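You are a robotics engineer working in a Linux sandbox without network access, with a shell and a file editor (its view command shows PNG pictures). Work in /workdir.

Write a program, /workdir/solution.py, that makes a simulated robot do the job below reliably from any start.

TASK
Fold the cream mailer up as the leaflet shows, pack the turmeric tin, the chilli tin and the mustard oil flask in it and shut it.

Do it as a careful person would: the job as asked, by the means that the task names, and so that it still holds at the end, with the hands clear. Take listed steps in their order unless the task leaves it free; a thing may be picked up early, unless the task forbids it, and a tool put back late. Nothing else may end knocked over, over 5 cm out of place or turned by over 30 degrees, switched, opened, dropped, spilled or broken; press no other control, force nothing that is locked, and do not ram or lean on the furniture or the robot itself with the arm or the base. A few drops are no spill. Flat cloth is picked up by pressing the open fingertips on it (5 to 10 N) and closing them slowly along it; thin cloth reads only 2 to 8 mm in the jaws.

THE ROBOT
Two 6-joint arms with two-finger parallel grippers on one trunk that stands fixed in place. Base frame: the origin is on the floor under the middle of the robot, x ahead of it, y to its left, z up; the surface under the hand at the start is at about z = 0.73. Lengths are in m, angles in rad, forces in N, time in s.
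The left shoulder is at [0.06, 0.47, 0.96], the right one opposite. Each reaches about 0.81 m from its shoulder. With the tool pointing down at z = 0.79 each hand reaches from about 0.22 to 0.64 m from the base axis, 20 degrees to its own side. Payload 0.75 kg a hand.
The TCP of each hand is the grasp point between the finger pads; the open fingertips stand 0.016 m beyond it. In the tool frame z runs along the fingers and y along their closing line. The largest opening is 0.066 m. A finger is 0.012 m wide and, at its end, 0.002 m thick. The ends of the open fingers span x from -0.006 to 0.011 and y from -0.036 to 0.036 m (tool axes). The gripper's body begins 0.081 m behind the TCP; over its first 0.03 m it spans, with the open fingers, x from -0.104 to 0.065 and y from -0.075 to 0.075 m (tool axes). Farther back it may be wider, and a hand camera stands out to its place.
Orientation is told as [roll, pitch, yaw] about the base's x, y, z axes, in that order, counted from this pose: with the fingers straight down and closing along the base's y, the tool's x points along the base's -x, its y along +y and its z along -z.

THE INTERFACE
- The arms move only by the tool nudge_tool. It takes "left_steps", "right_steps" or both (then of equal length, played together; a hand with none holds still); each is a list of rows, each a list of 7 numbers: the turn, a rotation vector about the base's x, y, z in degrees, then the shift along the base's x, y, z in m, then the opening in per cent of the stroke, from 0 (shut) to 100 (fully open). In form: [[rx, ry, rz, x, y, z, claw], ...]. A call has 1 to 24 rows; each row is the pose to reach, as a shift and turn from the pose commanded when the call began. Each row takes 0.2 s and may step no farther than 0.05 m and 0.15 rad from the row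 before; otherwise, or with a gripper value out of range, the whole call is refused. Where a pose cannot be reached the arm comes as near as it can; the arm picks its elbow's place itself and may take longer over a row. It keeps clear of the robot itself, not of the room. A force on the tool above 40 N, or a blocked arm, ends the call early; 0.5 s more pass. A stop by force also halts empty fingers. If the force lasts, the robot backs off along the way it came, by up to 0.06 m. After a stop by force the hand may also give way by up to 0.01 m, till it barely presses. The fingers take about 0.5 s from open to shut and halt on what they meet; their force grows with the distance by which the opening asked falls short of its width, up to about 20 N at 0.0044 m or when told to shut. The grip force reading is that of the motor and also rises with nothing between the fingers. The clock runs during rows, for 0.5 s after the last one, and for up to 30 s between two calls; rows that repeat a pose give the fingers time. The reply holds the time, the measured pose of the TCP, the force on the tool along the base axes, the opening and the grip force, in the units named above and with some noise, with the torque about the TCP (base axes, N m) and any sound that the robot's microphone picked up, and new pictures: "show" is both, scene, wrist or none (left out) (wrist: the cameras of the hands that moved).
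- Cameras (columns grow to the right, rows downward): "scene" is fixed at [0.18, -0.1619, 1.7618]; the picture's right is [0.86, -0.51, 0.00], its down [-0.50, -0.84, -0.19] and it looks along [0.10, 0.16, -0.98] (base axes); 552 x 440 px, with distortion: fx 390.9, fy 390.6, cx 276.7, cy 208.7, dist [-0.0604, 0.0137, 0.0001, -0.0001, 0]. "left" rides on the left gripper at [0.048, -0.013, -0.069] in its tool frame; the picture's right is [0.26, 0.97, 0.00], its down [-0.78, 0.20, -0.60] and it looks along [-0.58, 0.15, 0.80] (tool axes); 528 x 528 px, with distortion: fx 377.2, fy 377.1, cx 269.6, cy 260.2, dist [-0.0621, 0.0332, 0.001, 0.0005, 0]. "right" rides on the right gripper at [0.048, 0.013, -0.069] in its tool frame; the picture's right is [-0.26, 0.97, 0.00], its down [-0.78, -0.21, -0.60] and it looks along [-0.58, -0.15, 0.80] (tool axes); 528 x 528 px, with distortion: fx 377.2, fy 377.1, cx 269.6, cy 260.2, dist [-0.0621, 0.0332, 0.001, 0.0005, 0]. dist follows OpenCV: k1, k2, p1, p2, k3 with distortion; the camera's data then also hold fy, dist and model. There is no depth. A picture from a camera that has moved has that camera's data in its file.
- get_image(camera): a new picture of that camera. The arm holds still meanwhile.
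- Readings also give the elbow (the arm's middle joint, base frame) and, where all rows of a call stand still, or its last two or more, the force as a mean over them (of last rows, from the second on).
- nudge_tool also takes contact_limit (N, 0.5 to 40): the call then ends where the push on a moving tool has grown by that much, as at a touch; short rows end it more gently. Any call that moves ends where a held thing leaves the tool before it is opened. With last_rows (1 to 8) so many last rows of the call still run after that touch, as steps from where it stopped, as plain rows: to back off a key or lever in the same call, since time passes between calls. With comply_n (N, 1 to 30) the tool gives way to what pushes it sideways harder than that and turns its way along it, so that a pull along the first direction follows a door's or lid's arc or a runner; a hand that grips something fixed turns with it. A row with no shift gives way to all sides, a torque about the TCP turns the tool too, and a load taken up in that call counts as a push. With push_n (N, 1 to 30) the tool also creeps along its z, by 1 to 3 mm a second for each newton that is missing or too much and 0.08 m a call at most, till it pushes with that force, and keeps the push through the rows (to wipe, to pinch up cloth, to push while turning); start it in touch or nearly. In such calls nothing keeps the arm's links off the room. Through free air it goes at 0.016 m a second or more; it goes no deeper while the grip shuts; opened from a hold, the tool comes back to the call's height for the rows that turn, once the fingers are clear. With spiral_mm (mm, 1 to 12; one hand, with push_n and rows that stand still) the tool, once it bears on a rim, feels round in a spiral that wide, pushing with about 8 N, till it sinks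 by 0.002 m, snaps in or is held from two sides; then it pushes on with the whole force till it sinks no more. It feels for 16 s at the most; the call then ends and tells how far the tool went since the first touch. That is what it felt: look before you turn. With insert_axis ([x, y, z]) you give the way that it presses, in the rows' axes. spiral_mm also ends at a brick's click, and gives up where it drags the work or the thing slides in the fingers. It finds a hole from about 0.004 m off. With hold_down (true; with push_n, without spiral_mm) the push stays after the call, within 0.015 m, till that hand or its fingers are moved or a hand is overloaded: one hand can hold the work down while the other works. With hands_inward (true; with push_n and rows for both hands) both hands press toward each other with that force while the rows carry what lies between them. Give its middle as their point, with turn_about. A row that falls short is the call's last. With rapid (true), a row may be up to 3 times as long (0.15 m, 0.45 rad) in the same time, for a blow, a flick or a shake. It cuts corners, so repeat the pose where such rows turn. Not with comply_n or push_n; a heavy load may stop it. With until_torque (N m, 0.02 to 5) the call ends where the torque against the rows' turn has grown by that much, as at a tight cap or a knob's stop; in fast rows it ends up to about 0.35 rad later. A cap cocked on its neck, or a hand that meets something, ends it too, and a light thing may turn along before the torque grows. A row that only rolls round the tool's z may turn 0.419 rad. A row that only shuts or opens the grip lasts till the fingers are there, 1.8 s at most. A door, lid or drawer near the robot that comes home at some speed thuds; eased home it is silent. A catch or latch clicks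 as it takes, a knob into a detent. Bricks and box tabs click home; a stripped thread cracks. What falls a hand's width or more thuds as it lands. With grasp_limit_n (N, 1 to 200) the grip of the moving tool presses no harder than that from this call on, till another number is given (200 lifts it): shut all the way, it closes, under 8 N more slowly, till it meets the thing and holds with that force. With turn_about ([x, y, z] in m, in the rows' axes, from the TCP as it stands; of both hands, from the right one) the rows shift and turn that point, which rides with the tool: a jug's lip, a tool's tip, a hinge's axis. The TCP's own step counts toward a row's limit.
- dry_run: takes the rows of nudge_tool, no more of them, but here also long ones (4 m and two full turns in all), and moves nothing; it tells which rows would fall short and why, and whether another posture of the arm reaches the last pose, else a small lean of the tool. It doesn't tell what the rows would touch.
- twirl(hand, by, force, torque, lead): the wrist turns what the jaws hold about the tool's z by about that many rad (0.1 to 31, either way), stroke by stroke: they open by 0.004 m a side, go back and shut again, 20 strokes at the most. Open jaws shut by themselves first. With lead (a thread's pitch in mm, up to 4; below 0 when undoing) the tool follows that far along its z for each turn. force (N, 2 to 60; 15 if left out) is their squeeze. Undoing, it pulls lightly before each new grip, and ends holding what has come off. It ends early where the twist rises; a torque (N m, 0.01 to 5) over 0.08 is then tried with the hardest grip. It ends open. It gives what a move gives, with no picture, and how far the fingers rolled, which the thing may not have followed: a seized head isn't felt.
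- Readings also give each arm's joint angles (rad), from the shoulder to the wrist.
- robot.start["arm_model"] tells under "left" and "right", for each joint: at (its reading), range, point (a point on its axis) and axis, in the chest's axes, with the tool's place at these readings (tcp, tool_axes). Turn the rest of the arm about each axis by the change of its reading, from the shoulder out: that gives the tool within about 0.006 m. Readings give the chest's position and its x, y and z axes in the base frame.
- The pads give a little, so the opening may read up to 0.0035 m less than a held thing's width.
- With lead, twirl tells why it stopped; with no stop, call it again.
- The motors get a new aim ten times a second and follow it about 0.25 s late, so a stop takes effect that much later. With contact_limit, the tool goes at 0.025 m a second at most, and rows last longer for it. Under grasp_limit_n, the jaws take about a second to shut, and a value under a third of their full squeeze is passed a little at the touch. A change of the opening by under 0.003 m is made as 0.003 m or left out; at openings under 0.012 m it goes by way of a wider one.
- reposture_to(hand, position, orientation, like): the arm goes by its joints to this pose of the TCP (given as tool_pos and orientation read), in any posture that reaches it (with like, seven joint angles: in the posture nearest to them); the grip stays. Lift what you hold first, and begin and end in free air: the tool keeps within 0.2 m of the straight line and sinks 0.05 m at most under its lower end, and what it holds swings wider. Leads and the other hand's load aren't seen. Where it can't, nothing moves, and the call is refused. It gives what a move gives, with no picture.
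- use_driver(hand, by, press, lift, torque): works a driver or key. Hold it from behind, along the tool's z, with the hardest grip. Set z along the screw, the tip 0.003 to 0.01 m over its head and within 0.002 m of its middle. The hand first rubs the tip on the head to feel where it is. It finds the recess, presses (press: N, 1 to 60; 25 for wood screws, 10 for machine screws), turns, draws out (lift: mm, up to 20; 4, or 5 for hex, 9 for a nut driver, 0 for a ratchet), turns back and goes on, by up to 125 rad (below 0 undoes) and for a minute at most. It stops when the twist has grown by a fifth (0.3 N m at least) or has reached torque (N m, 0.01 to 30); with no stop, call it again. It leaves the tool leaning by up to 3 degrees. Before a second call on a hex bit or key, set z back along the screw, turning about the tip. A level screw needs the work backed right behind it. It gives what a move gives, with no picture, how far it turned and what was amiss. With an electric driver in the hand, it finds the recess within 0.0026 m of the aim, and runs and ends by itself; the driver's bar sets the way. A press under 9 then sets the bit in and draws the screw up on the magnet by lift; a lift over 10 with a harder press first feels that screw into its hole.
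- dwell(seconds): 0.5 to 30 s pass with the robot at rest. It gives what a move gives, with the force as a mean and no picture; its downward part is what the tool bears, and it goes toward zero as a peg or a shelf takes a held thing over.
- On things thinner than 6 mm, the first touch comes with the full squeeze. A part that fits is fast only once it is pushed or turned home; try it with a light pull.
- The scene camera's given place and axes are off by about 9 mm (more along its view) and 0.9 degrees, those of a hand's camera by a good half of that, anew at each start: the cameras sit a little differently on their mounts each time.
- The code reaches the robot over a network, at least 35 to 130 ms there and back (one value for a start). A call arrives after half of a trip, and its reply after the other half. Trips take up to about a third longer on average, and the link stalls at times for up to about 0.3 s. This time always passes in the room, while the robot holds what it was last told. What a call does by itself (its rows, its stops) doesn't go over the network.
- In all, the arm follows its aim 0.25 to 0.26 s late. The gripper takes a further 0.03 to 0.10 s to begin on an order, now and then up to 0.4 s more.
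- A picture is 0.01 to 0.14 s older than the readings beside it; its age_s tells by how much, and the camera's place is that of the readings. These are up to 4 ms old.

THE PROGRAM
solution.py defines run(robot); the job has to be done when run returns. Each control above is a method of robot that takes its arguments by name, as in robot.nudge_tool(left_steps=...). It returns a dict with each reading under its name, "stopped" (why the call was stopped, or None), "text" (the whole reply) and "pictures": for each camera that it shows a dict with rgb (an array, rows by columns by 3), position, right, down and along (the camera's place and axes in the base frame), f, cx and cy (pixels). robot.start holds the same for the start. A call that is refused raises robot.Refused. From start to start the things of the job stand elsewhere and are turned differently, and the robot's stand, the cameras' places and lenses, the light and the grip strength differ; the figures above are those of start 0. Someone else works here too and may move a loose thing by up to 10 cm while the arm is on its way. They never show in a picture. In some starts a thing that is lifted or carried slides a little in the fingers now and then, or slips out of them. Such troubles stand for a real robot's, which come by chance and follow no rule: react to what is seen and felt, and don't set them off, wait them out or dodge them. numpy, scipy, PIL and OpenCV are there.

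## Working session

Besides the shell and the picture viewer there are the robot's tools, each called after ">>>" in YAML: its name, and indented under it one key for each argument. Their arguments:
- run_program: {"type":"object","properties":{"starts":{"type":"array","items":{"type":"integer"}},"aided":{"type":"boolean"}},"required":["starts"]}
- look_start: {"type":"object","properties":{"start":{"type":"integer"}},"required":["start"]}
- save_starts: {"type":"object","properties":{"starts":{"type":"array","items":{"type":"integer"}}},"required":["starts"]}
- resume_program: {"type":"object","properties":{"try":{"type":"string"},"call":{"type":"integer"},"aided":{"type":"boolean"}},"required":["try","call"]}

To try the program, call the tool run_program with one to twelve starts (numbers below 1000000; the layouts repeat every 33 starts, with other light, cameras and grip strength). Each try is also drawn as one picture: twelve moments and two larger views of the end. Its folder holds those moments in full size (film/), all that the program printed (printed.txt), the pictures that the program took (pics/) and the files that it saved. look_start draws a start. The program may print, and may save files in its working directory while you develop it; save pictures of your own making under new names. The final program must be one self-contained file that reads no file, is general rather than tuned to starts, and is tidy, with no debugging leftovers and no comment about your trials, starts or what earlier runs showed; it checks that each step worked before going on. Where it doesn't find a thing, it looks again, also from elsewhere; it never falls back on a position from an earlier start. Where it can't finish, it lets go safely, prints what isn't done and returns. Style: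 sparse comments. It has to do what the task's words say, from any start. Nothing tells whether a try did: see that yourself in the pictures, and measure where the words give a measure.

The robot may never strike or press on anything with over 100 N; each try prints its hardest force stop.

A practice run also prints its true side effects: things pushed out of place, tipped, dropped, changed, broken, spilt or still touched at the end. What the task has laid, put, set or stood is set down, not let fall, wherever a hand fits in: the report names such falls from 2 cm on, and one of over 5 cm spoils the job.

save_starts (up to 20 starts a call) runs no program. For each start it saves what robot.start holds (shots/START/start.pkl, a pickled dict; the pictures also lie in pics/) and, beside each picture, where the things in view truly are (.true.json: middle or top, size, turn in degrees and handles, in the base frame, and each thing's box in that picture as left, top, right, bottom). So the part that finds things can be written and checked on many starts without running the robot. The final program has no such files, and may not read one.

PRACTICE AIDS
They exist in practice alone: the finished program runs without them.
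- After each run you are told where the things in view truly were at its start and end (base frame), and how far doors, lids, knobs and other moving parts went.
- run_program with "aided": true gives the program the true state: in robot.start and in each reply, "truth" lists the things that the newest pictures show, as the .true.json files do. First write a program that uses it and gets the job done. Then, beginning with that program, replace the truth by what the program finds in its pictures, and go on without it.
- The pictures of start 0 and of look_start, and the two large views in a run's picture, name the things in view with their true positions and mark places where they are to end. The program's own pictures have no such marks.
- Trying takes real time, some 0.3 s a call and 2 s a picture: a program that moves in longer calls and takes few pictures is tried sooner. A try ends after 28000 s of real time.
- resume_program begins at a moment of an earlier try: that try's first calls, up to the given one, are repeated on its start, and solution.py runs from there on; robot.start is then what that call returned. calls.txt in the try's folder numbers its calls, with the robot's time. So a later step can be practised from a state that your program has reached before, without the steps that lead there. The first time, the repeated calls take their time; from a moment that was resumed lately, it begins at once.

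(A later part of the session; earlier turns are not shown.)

```bash
cd /workdir; ls dev runs | head -150; wc -l dev/*.py; cat dev/mk.sh dev/e12.py
```

```text
dev:
a_core.py
b_cal.py
base0.py
c_box.py
d_see.py
e10.py
e11.py
e12.py
e13.py
e14.py
e2.py
e3.py
e4.py
e5.py
e6.py
e7.py
e8.py
e9.py
e_items.py
f_steps.py
fit1.py
fit2.py
fit3.py
fit4.py
full.py
g_lid.py
geo.py
h_main.py
it.py
kin0.py
layouts.pkl
lib.py
mk.sh
mock.py
mont.py
old_shut.py
reg.py
sets.py
sm.sh
stiff.py
tr.sh
tt.sh
vis0.py
vt.py
z_dev.py

runs:
003_start0
004_start0
004_start16
004_start8
005_start0
006_start0
007_start0
008_start0
009_start0
010_start0
011_start0
012_start0
013_start0
014_start0
015_start0
016_start0
017_start0
018_start0
019_start0
020_start0
021_start0
022_start0
023_start0
024_start0
025_start0
026_start0
027_start0
028_start0
029_start0
030_start0
031_start0
032_start0
033_start0
034_start0
035_start0
036_start0
037_start0
038_start0
039_start0
040_start0
041_start0
042_start0
043_start0
044_start0
045_start0
046_start0
047_start0
048_start0
049_start0
050_start0
051_start0
052_start0
052_start3
053_start0
054_start14
054_start3
055_start10
055_start14
055_start28
055_start5
056_start22
057_start38
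057_start43
057_start47
057_start61
058_start47
059_start47
060_start47
061_start47
062_start47
063_start47
   536 dev/a_core.py
    73 dev/b_cal.py
    73 dev/base0.py
    75 dev/c_box.py
   256 dev/d_see.py
     9 dev/e10.py
    20 dev/e11.py
    13 dev/e12.py
    42 dev/e13.py
    38 dev/e14.py
    24 dev/e2.py
    32 dev/e3.py
     6 dev/e4.py
    18 dev/e5.py
     8 dev/e6.py
    18 dev/e7.py
     8 dev/e8.py
     5 dev/e9.py
    67 dev/e_items.py
   236 dev/f_steps.py
    68 dev/fit1.py
    32 dev/fit2.py
    26 dev/fit3.py
    39 dev/fit4.py
     2 dev/full.py
   230 dev/g_lid.py
    92 dev/geo.py
   179 dev/h_main.py
    31 dev/it.py
    25 dev/kin0.py
     9 dev/lib.py
    48 dev/mock.py
    14 dev/mont.py
    35 dev/old_shut.py
    28 dev/reg.py
    14 dev/sets.py
    18 dev/stiff.py
    18 dev/vis0.py
    20 dev/vt.py
   111 dev/z_dev.py
  2596 total
cd /workdir; cat dev/[a-h]_*.py dev/z_dev.py dev/$1.py > solution.py; python3 -m py_compile solution.py
def fine_steps():
    mv = Robot.move
    def fine(self, speed=100., settle=0, holding=False, **paths):
        if len(paths) == 1 and isinstance(next(iter(paths.values())), list) and sys._getframe(1).f_code.co_name != 'go':
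            (h, ps), = paths.items()
            for p in ps: mv(self, speed, settle, holding, **{h: p})
        else: mv(self, speed, settle, holding, **paths)
    Robot.move = fine
def run(robot):
    job = resume(robot, '057_start47/ck_342.pkl', ('scene', 'left'))
    fine_steps()
    job.shut('left')
    job.survey({'lid': 90, 'tuck': 89})
```

```bash
cd /workdir; cat dev/a_core.py dev/b_cal.py
```

```text
"""Fold a roll-end mailer, pack two tins and a flask in it and shut it.

Lengths are in mm and angles in degrees, except for joint angles and at the robot's interface.
"""
import itertools
import re
from collections import Counter, namedtuple

import cv2
import numpy as np
from scipy.optimize import least_squares
from scipy.spatial.transform import Rotation

D = np.pi / 180
HANDS = ('left', 'right')
SIDE = {'left': 1, 'right': -1}
OTHER = {'left': 'right', 'right': 'left'}
DOWN = np.diag([-1., 1., -1.])
STROKE = 66.
FINGER = np.array([(-1.5, 0, 15.5), (8.5, 0, 15.5), (-1.5, 1.8, 15.5), (8.5, 1.8, 15.5),
                   (-24, 2, -42), (30, 2, -42), (-24, 23, -42), (30, 23, -42)])
BOARD_Z = 742.
CARD = 1.5


class Trouble(Exception):
    pass


# ---------------------------------------------------------------- geometry

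def vec(*v):
    return np.array(v, float)


def unit(v):
    return v / (np.linalg.norm(v, axis=-1, keepdims=True) + 1e-12)


def sin(a):
    return np.sin(a * D)


def cos(a):
    return np.cos(a * D)


def rx(a):
    c, s = cos(a), sin(a)
    return np.array([[1, 0, 0], [0, c, -s], [0, s, c]])


def ry(a):
    c, s = cos(a), sin(a)
    return np.array([[c, 0, s], [0, 1, 0], [-s, 0, c]])


def rz(a):
    c, s = cos(a), sin(a)
    return np.array([[c, -s, 0], [s, c, 0], [0, 0, 1]])


def turn(v):
    return cv2.Rodrigues(np.asarray(v, float) * D)[0]


def turn_of(R):
    return Rotation.from_matrix(R).as_rotvec() / D


def shifted(pose, x):
    return pose[0] + x[:3], turn(x[3:6]) @ pose[1]


def lean(azimuth, tilt, spin=0):
    """Fingers down, spun about the vertical, then leaning so that they point toward the azimuth."""
    return rz(azimuth) @ ry(-tilt) @ rz(spin - azimuth) @ DOWN


# ---------------------------------------------------------------- arms

UPPER, FORE, WRIST = vec(59.5, 0, 300), 300., 199.8
Q_LOW = vec(-3.05, -1.81, 0.04, -3.05, -1.83, -3.05)
Q_HIGH = vec(3.05, 1.22, 3.10, 3.05, 2.19, 3.05)
STIFFNESS = vec(150, 250, 230, 40, 130, 10)
ARM_SPREAD = np.r_[[1.5] * 6, [6.] * 3, [.5] * 3, 4, 4, 1.5, .4, .4]


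def shoulder(hand):
    return vec(60, 470 * SIDE[hand], 960)


def forward(hand, q):
    s, a = -SIDE[hand], q / D
    A = rz(s * a[0]) @ ry(a[1])
    B = A @ ry(a[2])
    R = B @ rz(s * a[3]) @ ry(a[4]) @ rz(s * a[5])
    return shoulder(hand) + A @ UPPER + B[:, 2] * FORE + R[:, 2] * WRIST, R


def inverse(hand, p, R):
    s = -SIDE[hand]
    w = p - R[:, 2] * WRIST - shoulder(hand)
    upper, crank = np.linalg.norm(UPPER), np.arctan2(UPPER[0], UPPER[2])
    c = (w @ w - upper ** 2 - FORE ** 2) / (2 * upper * FORE)
    if abs(c) > 1:
        return None
    bend, waist = np.arccos(c), np.arctan2(w[1], w[0])
    lift = np.arctan2(np.hypot(w[0], w[1]), w[2]) - np.arctan2(FORE * np.sin(bend), upper + FORE * c) - crank
    M = (rz(waist / D) @ ry((lift + bend + crank) / D)).T @ R
    return vec(s * waist, lift, bend + crank, s * np.arctan2(M[1, 2], M[0, 2]),
               np.arccos(np.clip(M[2, 2], -1, 1)), s * np.arctan2(M[2, 1], -M[2, 0]))


def sag_and_play(q):
    """How far each joint rests off its command under gravity, and the half width of its friction band."""
    lift, fore = q[1], q[1] + q[2]
    hand = np.sin(fore) * np.cos(q[4]) + np.cos(fore) * np.sin(q[4]) * np.cos(q[3])
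    elbow = 3.43 * np.sin(fore) + .79 * hand
    torque = elbow + 5.97 * np.sin(lift) + .99 * np.cos(lift)
    sag = vec(0, .21 * torque - .05, .25 + .025 * elbow, 0, .12 * hand, 0)
    return sag * D, vec(.17, .41 + .1 * torque, .4, .18, .27, .19) * D


class Arm:
    """One arm with its calibration: joint offsets, camera mount and foot."""

    def __init__(self, hand, start):
        self.hand = hand
        p, R = self.read_pose(start)
        c, Rc = given_pose(start['pictures'][hand])
        self.mount = R.T @ (c - p), R.T @ Rc
        self.cal = np.zeros(17)
        self.command, self.anchored = None, False
        self.heading = np.zeros(6)
        self.update(start)
        self.goal, self.load = self.q, np.zeros(6)
        self.claw, self.push, self.finger = self.gap, np.zeros(3), 0

    def read_pose(self, reply):
        R = Rotation.from_euler('xyz', reply[self.hand + '_orientation']).as_matrix() @ DOWN
        return 1000 * vec(*reply[self.hand + '_tool_pos']), R

    def update(self, reply):
        q = vec(*reply[self.hand + '_joint angles'])[[0, 1, 3, 4, 5, 6]]
        fine = inverse(self.hand, *self.read_pose(reply))
        self.q = (q + fine) / 2 if fine is not None and np.abs(fine - q).max() < .006 else q
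        self.gap = 1000 * reply[self.hand + '_finger_gap']
        self.force = vec(*reply[self.hand + '_force'])

    def halt(self):
        """After a stop the robot commands the pose that keeps the arm where it is; that is known only roughly."""
        self.command = Pose(*forward(self.hand, self.q - .85 * sag_and_play(self.q)[0]), self.gap)
        self.anchored = False

    def stand(self):
        self.halt()
        self.goal, self.push, self.heading, self.load = self.q, np.zeros(3), np.zeros(6), np.zeros(6)

    def pose(self, q=None, cal=None):
        cal = self.cal if cal is None else cal
        p, R = forward(self.hand, (self.q if q is None else q) + cal[:6] * D)
        foot, o = turn([cal[15], cal[16], 0]), shoulder(self.hand)
        return o + foot @ (p - o) + cal[12:15], foot @ R

    def camera(self, q=None, cal=None):
        p, R = self.pose(q, cal)
        c, Rc = shifted(self.mount, (self.cal if cal is None else cal)[6:12])
        return p + R @ c, R @ Rc

    def solve(self, p, R):
        foot, o = turn([self.cal[15], self.cal[16], 0]), shoulder(self.hand)
        q = inverse(self.hand, o + foot.T @ (p - self.cal[12:15] - o), foot.T @ R)
        if q is None:
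            return None
        q = q - self.cal[:6] * D
        return q if (q > Q_LOW + .03).all() and (q < Q_HIGH - .03).all() and q[2] > .36 else None

    def reach(self, pose):
        """The joints for a pose; at the limit of its reach the hand leans a little about the fingertip."""
        tip = tip_point(pose.gap, pose.finger)
        axis = unit(np.cross(pose.R[:, 2], pose.p - shoulder(self.hand)))
        for angle in np.arange(0, 10.1, .5):
            R = turn(axis * angle) @ pose.R
            q = self.solve(pose.p + (pose.R - R) @ tip, R)
            if q is not None:
                return q
        raise Trouble(f'the {self.hand} hand cannot reach its place')

    def give(self, q, point, force):
        """The joints' deflection under a force that the hand exerts at a point."""
        p, R = self.pose(q)
        local = R.T @ (point - p)
        moved = [self.pose(q + dq) for dq in np.eye(6) * 1e-4]
        return np.array([(m[0] + m[1] @ local - point) @ force for m in moved]) * 10 / STIFFNESS

    def drive(self, q, load=np.zeros(6)):
        """The joint command that brings the soft joints to q: their friction opposes motion and a growing load."""
        sag, play = sag_and_play(q)
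        sign = np.sign(load)
        growth = np.maximum(np.abs(load) - np.maximum(sign * self.load, 0), 0)
        self.heading = np.clip(self.heading + (q - self.goal + sign * growth) / (.12 * D), -1, 1)
        self.goal, self.load = q, load
        return q + load - sag + .9 * play * self.heading

    def order(self, q, pose):
        """The pose to command so that the hand comes to the given one, with the push that it asks for."""
        load = self.give(q, pose.p + pose.R @ tip_point(pose.gap, pose.finger), pose.push) if pose.push.any() else np.zeros(6)
        self.claw, self.push, self.finger = pose.gap, pose.push, pose.finger
        return Pose(*forward(self.hand, self.drive(q, load)), pose.gap)


# ---------------------------------------------------------------- cameras

def given_pose(pic):
    u, _, vt = np.linalg.svd(np.array([pic['right'], pic['down'], pic['along']], float).T)
    return 1000 * vec(*pic['position']), u @ vt


class View:
    """A picture, its colours balanced on the blue board, with the camera's pose and the hand's that carries it."""

    def __init__(self, pic, pose, q=None, hand=None):
        self.rgb = np.ascontiguousarray(pic['rgb'])
        self.soft = cv2.GaussianBlur(self.rgb.astype(np.float32), (0, 0), .7)
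        board = self.soft[is_blue(self.soft)]
        if len(board) > 5000:
            self.soft *= vec(85, 102, 121) / np.percentile(board, 65, axis=0)
        self.K = np.array([[pic['f'], 0, pic['cx']], [0, pic.get('fy', pic['f']), pic['cy']], [0, 0, 1.]])
        self.dist = vec(*pic.get('dist', [0] * 5))
        self.size = vec(*self.rgb.shape[1::-1])
        self.pose, self.q, self.hand = pose, q, hand

    def project(self, P, pose=None):
        c, R = self.pose if pose is None else pose
        X = (P - c) @ R
        z = np.maximum(X[..., 2], .1)
        x, y = X[..., 0] / z, X[..., 1] / z
        k1, k2, p1, p2, k3 = self.dist
        r2 = np.minimum(x * x + y * y, 2.)
        g = 1 + r2 * (k1 + r2 * (k2 + r2 * k3))
        u = x * g + 2 * p1 * np.clip(x * y, -2, 2) + p2 * (r2 + 2 * np.minimum(x * x, 2))
        v = y * g + 2 * p2 * np.clip(x * y, -2, 2) + p1 * (r2 + 2 * np.minimum(y * y, 2))
        return np.stack([u, v], -1) * self.K[[0, 1], [0, 1]] + self.K[:2, 2]

    def on_plane(self, uv, z):
        n = cv2.undistortPoints(np.array(uv, float).reshape(-1, 1, 2), self.K, self.dist).reshape(-1, 2)
        rays = np.c_[n, np.ones(len(n))] @ self.pose[1].T
        return self.pose[0] + rays * ((z - self.pose[0][2]) / rays[:, 2])[:, None]

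    def sample(self, uv, image=None):
        uv = np.clip(uv, -1e4, 1e4).astype(np.float32)
        return cv2.remap(self.soft if image is None else image, uv[..., 0], uv[..., 1], cv2.INTER_LINEAR)

    def inside(self, uv, margin=6):
        return ((uv > margin) & (uv < self.size - 1 - margin)).all(-1)

    def covered(self):
        """Where the robot hides the view: the fingers of the camera's own hand, or else whatever is dark."""
        if self.hand is None:
            dark = ((self.soft.max(-1) < 75) & ~is_blue(self.soft)).astype(np.uint8)
            return cv2.dilate(cv2.morphologyEx(dark, cv2.MORPH_OPEN, np.ones((4, 4))), np.ones((7, 7))) > 0
        mask = np.zeros(self.soft.shape[:2], np.uint8)
        for finger in (1, -1):
            outline = np.linspace(FINGER[:4], FINGER[4:], 12).reshape(-1, 3) + [0, self.hand.gap / 2, 0]
            uv = self.project(self.hand.p + outline * [1, finger, 1] @ self.hand.R.T)
            cv2.fillConvexPoly(mask, cv2.convexHull(np.clip(uv, -2e3, 2e3).astype(np.int32)), 1)
        return cv2.dilate(mask, np.ones((17, 17))) > 0

    def mask(self, corners):
        """The part of the picture that shows a patch of the board's plane."""
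        grid = np.mgrid[1.5:self.size[1]:4, 1.5:self.size[0]:4]
        points = self.on_plane(grid[::-1].reshape(2, -1).T, BOARD_Z)[:, None, :2] - corners
        edges = np.roll(corners, -1, 0) - corners
        sides = points[..., 0] * edges[:, 1] - points[..., 1] * edges[:, 0]
        within = ((sides > 0).all(1) | (sides < 0).all(1)).reshape(grid.shape[1:])
        return cv2.resize(within.astype(np.float32), self.rgb.shape[1::-1])

    def from_above(self, xs, ys, z, image=None):
        X, Y = np.meshgrid(xs, ys, indexing='ij')
        return self.sample(self.project(np.stack([X, Y, np.full(X.shape, z)], -1)), image)


def is_blue(c):
    return (c[..., 2] > 1.15 * c[..., 0]) & (c[..., 2] > 32)


def is_cream(c):
    return (c[..., 0] > .97 * c[..., 2]) & (c[..., 0] > 90) & (c[..., 2] > .6 * c[..., 0])


# ---------------------------------------------------------------- the flat blank

HALF_BLANK = np.array([
    (-103.1, 10.5), (-103.1, 89), (-101.6, 89.2), (-100.2, 110.4), (-85.7, 135.5), (-57.1, 135.5), (-53.6, 132),
    (-53.1, 91), (-52, 91), (-52, 145), (-49, 145.2), (-46, 198.4), (46, 198.4), (49, 145.2), (52, 145), (52, 91),
    (53.1, 91), (53.6, 132), (57.1, 135.5), (85.7, 135.5), (100.2, 110.4), (101.6, 89.2), (103, 89), (105.2, 82.1),
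    (107.6, 93.9), (116.3, 105.2), (129, 115.9), (147.4, 126.8), (183.3, 126.8), (198.5, 83.8), (202.9, 84),
    (202.9, 78.7), (231.9, 78.8), (239.5, 75.6), (246.5, 69.8), (249.4, 60.3), (249.4, 0)])
BLANK = np.r_[HALF_BLANK, HALF_BLANK[::-1] * [1, -1]]


def blank_edges():
    points, normals = [], []
    for i in (0, 2, 3, 4, 9, 10, 11, 12, 13, 18, 19, 20, 24, 25, 26, 27, 28, 31, 32, 33, 34, 35):
        if i in (9, 13):
            continue
        a, b = HALF_BLANK[i], HALF_BLANK[i + 1]
        length, t = np.linalg.norm(b - a), unit(b - a)
        for d in np.arange(3, length - 2, 4.):
            for s in (1, -1):
                points.append([*((a + t * d) * [1, s]), 0])
                normals.append([-t[1], t[0] * s, 0])
    return np.array(points), np.array(normals)


def match_blank(view, centre, reach, yaws):
    """Coarse place (x, y, yaw) of the flat blank in the view, with the share of it that was seen."""
    step = 3.
    xs = centre[0] + np.arange(-140 - reach, 290 + reach, step)
    ys = centre[1] + np.arange(-240 - reach, 240 + reach, step)
    top = view.from_above(xs, ys, BOARD_Z + CARD)
    seen = is_cream(top).astype(np.float32) - is_blue(top)
    best = (-1, None)
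    for yaw in yaws:
        shape = np.zeros((int(430 / step), int(480 / step)), np.uint8)
        corners = (BLANK @ rz(yaw)[:2, :2].T + [140, 240]) / step
        cv2.fillPoly(shape, [np.round(corners[:, ::-1] * 16).astype(np.int32)], 1, shift=4)
        ring = cv2.dilate(shape, np.ones((9, 9), np.uint8)) - shape
        rim = shape - cv2.erode(shape, np.ones((9, 9), np.uint8))
        pattern = rim.astype(np.float32) - ring
        _, score, _, (j, i) = cv2.minMaxLoc(cv2.matchTemplate(seen, pattern, cv2.TM_CCORR) / np.abs(pattern).sum())
        if score > best[0]:
            best = score, vec(xs[i] + 140, ys[j] + 240, yaw)
    return best


def find_board(view, place):
    """The corners of the blue board on which the blank lies."""
    xs, ys = place[0] + np.arange(-250, 450, 2.), place[1] + np.arange(-550, 550, 2.)
    top = view.from_above(xs, ys, BOARD_Z)
    blue = cv2.morphologyEx((is_blue(top) & (top[..., 2] > 70)).astype(np.uint8), cv2.MORPH_OPEN, np.ones((7, 7)))
    _, parts, stats, _ = cv2.connectedComponentsWithStats(blue)
    large = np.isin(parts, 1 + np.flatnonzero(stats[1:, 4] > 600)).astype(np.uint8)
    return cv2.boxPoints(cv2.minAreaRect(cv2.findNonZero(large)))[:, ::-1] * 2 + [xs[0], ys[0]]


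def edge_profiles(view, pose, P, along, out, reach):
    uv = view.project(P, pose)
    t = unit(view.project(P + along, pose) - uv)
    n = np.c_[t[:, 1], -t[:, 0]]
    n *= np.where(((view.project(P + out, pose) - uv) * n).sum(1) < 0, -1, 1)[:, None]
    d = np.arange(-reach - 5, reach + 5.01, .5)
    return uv, n, d, view.sample(uv[:, None] + n[:, None] * d[None, :, None])


def peak(d, slope, score):
    i, k = np.arange(len(score)), np.clip(score.argmax(1), 1, len(d) - 2)
    a, b, c = slope[i, k - 1], slope[i, k], slope[i, k + 1]
    return d[k] + .5 * np.clip((a - c) / (2 * (a - 2 * b + c) - 1e-9), -1, 1), score[i, k]


def fit_camera(view, place):
    """The camera's pose from the outline of the blank that lies at place, and the pose's information matrix."""
    P, N = blank_edges()
    P, N = P @ rz(place[2]).T + [place[0], place[1], BOARD_Z + CARD], N @ rz(place[2]).T
    pose = view.pose
    for reach in (20, 14, 8, 4, 3, 2):
        uv, n, d, colour = edge_profiles(view, pose, P, np.cross([0, 0, 1], N), N, reach)
        slope = -np.gradient(colour[..., 0], axis=1) * 2
        wanted = np.zeros(slope.shape, bool)
        wanted[:, 10:-10] = is_blue(colour)[:, 20:] & is_cream(colour)[:, 4:-16]
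        offset, strength = peak(d, slope, slope * wanted)
        ok = (strength > 8) & view.inside(uv)
        if ok.sum() < 40:
            return None
        found = (uv + n * offset[:, None])[ok]
        for _ in range(3):
            e, *others = [((view.project(P[ok], shifted(pose, x)) - found) * n[ok]).sum(1)
                          for x in np.r_[np.zeros((1, 6)), np.eye(6) * .01]]
            J = (np.array(others) - e).T / .01
            w = 1 / (1 + (e / max(.4, reach / 5)) ** 2)
            H = J.T @ (J * w[:, None]) + np.diag([.1] * 3 + [.3] * 3) * (reach ** 2 / 4 if reach > 4 else .01)
            pose = shifted(pose, -np.linalg.solve(H, J.T @ (w * e)))
    return (pose, H / .4 ** 2) if np.median(np.abs(e)) < .5 else None


def locate_camera(view, place, reach):
    score, seen = match_blank(view, place, reach, place[2] + np.arange(-8, 9, 2))
    if score < .08:
        return None
    R = rz(place[2] - seen[2])
    view.pose = R @ (view.pose[0] - [*seen[:2], 0]) + [*place[:2], 0], R @ view.pose[1]
    return fit_camera(view, place)


# ---------------------------------------------------------------- motion

def tip_point(gap, finger):
    """Middle of a fingertip's inner edge in the tool frame; finger is +1 or -1, or 0 for between the two."""
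    return vec(3.5, finger * gap / 2, 15.5)


Pose = namedtuple('Pose', 'p R gap push finger', defaults=(STROKE, np.zeros(3), 0))


def at(tip, R, gap=0., finger=0, push=(0, 0, 0)):
    return Pose(tip - R @ tip_point(gap, finger), R, gap, vec(*push), finger)


def between(a, b, u):
    p, gap, push, finger = (a[i] + (b[i] - a[i]) * u for i in (0, 2, 3, 4))
    return Pose(p, turn(turn_of(b.R @ a.R.T) * u) @ a.R, gap, push, finger)


class Robot:
    def __init__(self, robot):
        self.robot = robot
        self.arms = {h: Arm(h, robot.start) for h in HANDS}
        self.scene_pose = given_pose(robot.start['pictures']['scene'])
        self.reply = robot.start
        self.heard = ''

    def call(self, control, **arguments):
        try:
            self.take(getattr(self.robot, control)(**arguments))
        except self.robot.Refused as refusal:
            for arm in self.arms.values():
                arm.stand()
            raise Trouble(f'the robot refused a move: {refusal}')

    def take(self, reply):
        self.reply = reply
        for arm in self.arms.values():
            arm.update(reply)
        self.heard += ' '.join(line for line in reply['text'].split('\n') if line.startswith('heard'))

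    def aimed(self, hand):
        arm = self.arms[hand]
        return Pose(*arm.pose(arm.goal), arm.claw, arm.push, arm.finger)

    def anchor(self, hand, pose):
        """Move by the joints to an absolute pose, which makes the commanded pose known."""
        arm = self.arms[hand]
        q = arm.reach(pose)
        arm.goal, arm.push = arm.q, np.zeros(3)
        drive = arm.drive(q)
        p, R = forward(hand, drive)
        self.call('reposture_to', hand=hand, position=(p / 1000).tolist(), like=np.insert(drive, 2, 0).tolist(),
                  orientation=Rotation.from_matrix(R @ DOWN).as_euler('xyz').tolist())
        arm.command, arm.anchored = Pose(p, R, arm.claw), True

    def swing(self, hand, pose):
        """The way to a pose by the joints, which takes the wrist round on the side that is free."""
        arm = self.arms[hand]
        q = arm.reach(pose)
        n = int(np.ceil(np.abs(q - arm.goal).max() / .5 + .01))
        start = self.aimed(hand)
        return [between(start, pose, u)._replace(R=arm.pose(arm.goal + (q - arm.goal) * u)[1])
                for u in np.arange(1, n + 1) / n]

    def move(self, speed=100., settle=0, holding=False, **paths):
        """Take the hands through their lists of (position, axes, gap), which are played together."""
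        paths = {h: [self.aimed(h)] + (p if isinstance(p, list) else [p]) for h, p in paths.items()}
        count = max(len(p) for p in paths.values())
        rows = {h: [] for h in paths}
        for i in range(1, count):
            legs = {h: (p[min(i - 1, len(p) - 1)], p[min(i, len(p) - 1)]) for h, p in paths.items()}
            size = max(max(np.linalg.norm(b[0] - a[0]), 4 * np.linalg.norm(turn_of(b[1] @ a[1].T)), abs(b[2] - a[2]) / 2)
                       for a, b in legs.values())
            load = max(np.linalg.norm(b.push) - np.linalg.norm(a.push) for a, b in legs.values())
            n = max(1, int(np.ceil(max(size / (.2 * speed), load / 5) - .05)))
            for h, (a, b) in legs.items():
                rows[h] += [between(a, b, (k + 1) / n) for k in range(n)]
        joints = {h: [self.arms[h].reach(r) for r in rows[h]] for h in rows}
        orders = [{h: self.arms[h].order(joints[h][i], rows[h][i]) for h in rows} for i in range(len(next(iter(rows.values()))))]
        self.play(orders + orders[-1:] * settle, holding)

    def short_steps(self, orders):
        steps = [{h: self.arms[h].command for h in orders[0]}]
        for now in orders:
            last = steps[-1]
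            n = 1 + int(max(max(np.linalg.norm(now[h].p - last[h].p) / 49, np.linalg.norm(turn_of(now[h].R @ last[h].R.T)) / 8.5)
                            for h in now))
            steps += [{h: between(last[h], now[h], (k + 1) / n) for h in now} for k in range(n)]
        return steps[1:]

    def shortfall(self, hands):
        """What the robot says of rows that it could not reach. A near miss is let pass."""
        text = self.reply['text']
        misses = np.array(re.findall(r'short by ([\d.]+) m and ([\d.]+) rad', text), float)
        if misses.size and (misses < [.007, .04]).all():
            for h in hands:
                self.arms[h].anchored = False
            return ''
        return next((line for line in text.split('\n') if re.search(r'\brow \d', line)), '')

    def play(self, orders, holding):
        """Run the orders. Card that folds away between the jaws counts as a slip, which matters only while holding."""
        slips = 0
        while orders:
            orders = self.short_steps(orders)
            batch, steps = orders[:24], {}
            for h in batch[0]:
                first, self.arms[h].command = self.arms[h].command, batch[-1][h]
                steps[h + '_steps'] = [[*turn_of(o[h].R @ first.R.T).tolist(), *((o[h].p - first.p) / 1000).tolist(),
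                                        float(np.clip(100 * o[h].gap / STROKE, 0, 100))] for o in batch]
            self.call('nudge_tool', **steps)
            why = self.reply['stopped'] or self.shortfall(batch[0])
            if not why:
                orders = orders[24:]
            elif 'left the tool' in why and not holding and slips < 6:
                slips += 1
                row = re.search(r'row (\d+)', why)
                still = {h: arm.command for h, arm in self.arms.items()}
                orders = [{**still, **o} for o in orders[min(int(row[1]), len(batch)) - 1 if row else 0:]]
                for arm in self.arms.values():
                    arm.halt()
            else:
                for arm in self.arms.values():
                    arm.stand()
                raise Trouble(f'a move ended early: {why}')

    def wait(self, seconds):
        self.call('dwell', seconds=seconds)

    def look(self, camera):
        pic = self.robot.get_image(camera=camera)['pictures'][camera]
        if camera == 'scene':
            return View(pic, self.scene_pose)
        arm = self.arms[camera]
        c, Rc = given_pose(pic)
        R = Rc @ arm.mount[1].T
        q = inverse(camera, c - R @ arm.mount[0], R)
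        q = q if q is not None and np.abs(q - arm.q).max() < .03 else arm.q
        return View(pic, arm.camera(q), q, Pose(*arm.pose(q), arm.gap))


# ---------------------------------------------------------------- calibration

def parked(hand):
    return Pose(vec(300, 360 * SIDE[hand], 970), DOWN)


def looking_at(arm, target, R, distance):
    c, Rc = arm.mount
    return Pose(target - R @ (c + unit(Rc[:, 2] + [.08, -.06 * SIDE[arm.hand], .06]) * distance), R)


def fit_arms(bot, shots, place):
    """Fit both arms' calibrations, and the frame that they share, to camera poses seen from the blank."""
    floor = np.diag([.2 ** 2] * 3 + [.04 ** 2] * 3)
    weights = [np.linalg.cholesky(np.linalg.inv(np.linalg.inv(H) + floor)).T for _, _, _, H in shots]
    origin = vec(place[0], place[1], 0)

    def moved(pose, x):
        return rz(x[2]) @ (pose[0] - origin) + origin + [x[0], x[1], 0], rz(x[2]) @ pose[1]

    def errors(x):
        cal = {'left': x[:17], 'right': x[17:34]}
        e = [x / np.r_[ARM_SPREAD, ARM_SPREAD, 20, 20, 1.5]]
        for (hand, q, pose, _), w in zip(shots, weights):
            (c, R), (c0, R0) = bot.arms[hand].camera(q, cal[hand]), moved(pose, x[34:])
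            e.append(w @ np.r_[c - c0, cv2.Rodrigues(R @ R0.T)[0][:, 0] / D])
        return np.concatenate(e)

    fit = least_squares(errors, np.r_[bot.arms['left'].cal, bot.arms['right'].cal, 0, 0, 0], method='lm',
                        diff_step=None, x_scale=1., max_nfev=400)
    x = fit.x
    bot.arms['left'].cal, bot.arms['right'].cal = x[:17], x[17:34]
    shots[:] = [(hand, q, moved(pose, x[34:]), H) for hand, q, pose, H in shots]
    bot.scene_pose = moved(bot.scene_pose, x[34:])
    return place + x[34:], np.linalg.norm(fit.fun[37:].reshape(-1, 6), axis=1)


def calibrate(bot):
    for h in HANDS:
        bot.anchor(h, parked(h))
    scene = bot.look('scene')
    score, place = match_blank(scene, vec(350, -50), 210, np.arange(-30, 31, 2))
    seen = fit_camera(scene, place) if score > .3 else None
    if seen is None:
        raise Trouble('the flat mailer was not found')
    bot.scene_pose = seen[0]
    shots, views = [], []
    for h in HANDS:
        arm, s = bot.arms[h], SIDE[h]
        for x, y, azimuth, tilt, spin, distance in (
                (20, 90, -90, 30, 0, 260), (20, 70, -90, 5, -90, 250), (20, 110, -50, 5, -45, 210),
                (10, 110, 0, -20, 0, 240), (90, 100, 0, 5, 0, 220), (30, 70, -50, 25, 85, 270), (0, 100, -60, 15, 45, 210)):
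            target = vec(place[0] + x, place[1] + y * s, BOARD_Z)
            options = [looking_at(arm, target + [-.5 * k, s * k, 0], lean(azimuth * s, tilt + k / 5, spin * s), distance)
                       for k in (0, 15, 30, 45, 60, 75)]
            options = [o for o in options if arm.solve(o[0] + [8, -8 * s, 0], o[1]) is not None]
            if not options:
                continue
            bot.move(speed=140, settle=2, **{h: options[0]})
            view = bot.look(h)
            seen = locate_camera(view, place, 45)
            if seen is not None:
                shots.append((h, view.q, *seen))
                views.append(view)
        bot.move(speed=140, **{h: parked(h)})
    place, misfit = fit_arms(bot, shots, place)
    print('calibration', place, misfit.round(1))
    for view, (h, q, _, _) in zip(views, shots):
        view.pose = bot.arms[h].camera(q)
    scene.pose = bot.scene_pose
    return place, [View(bot.robot.start['pictures']['scene'], scene.pose), *views, scene]
```

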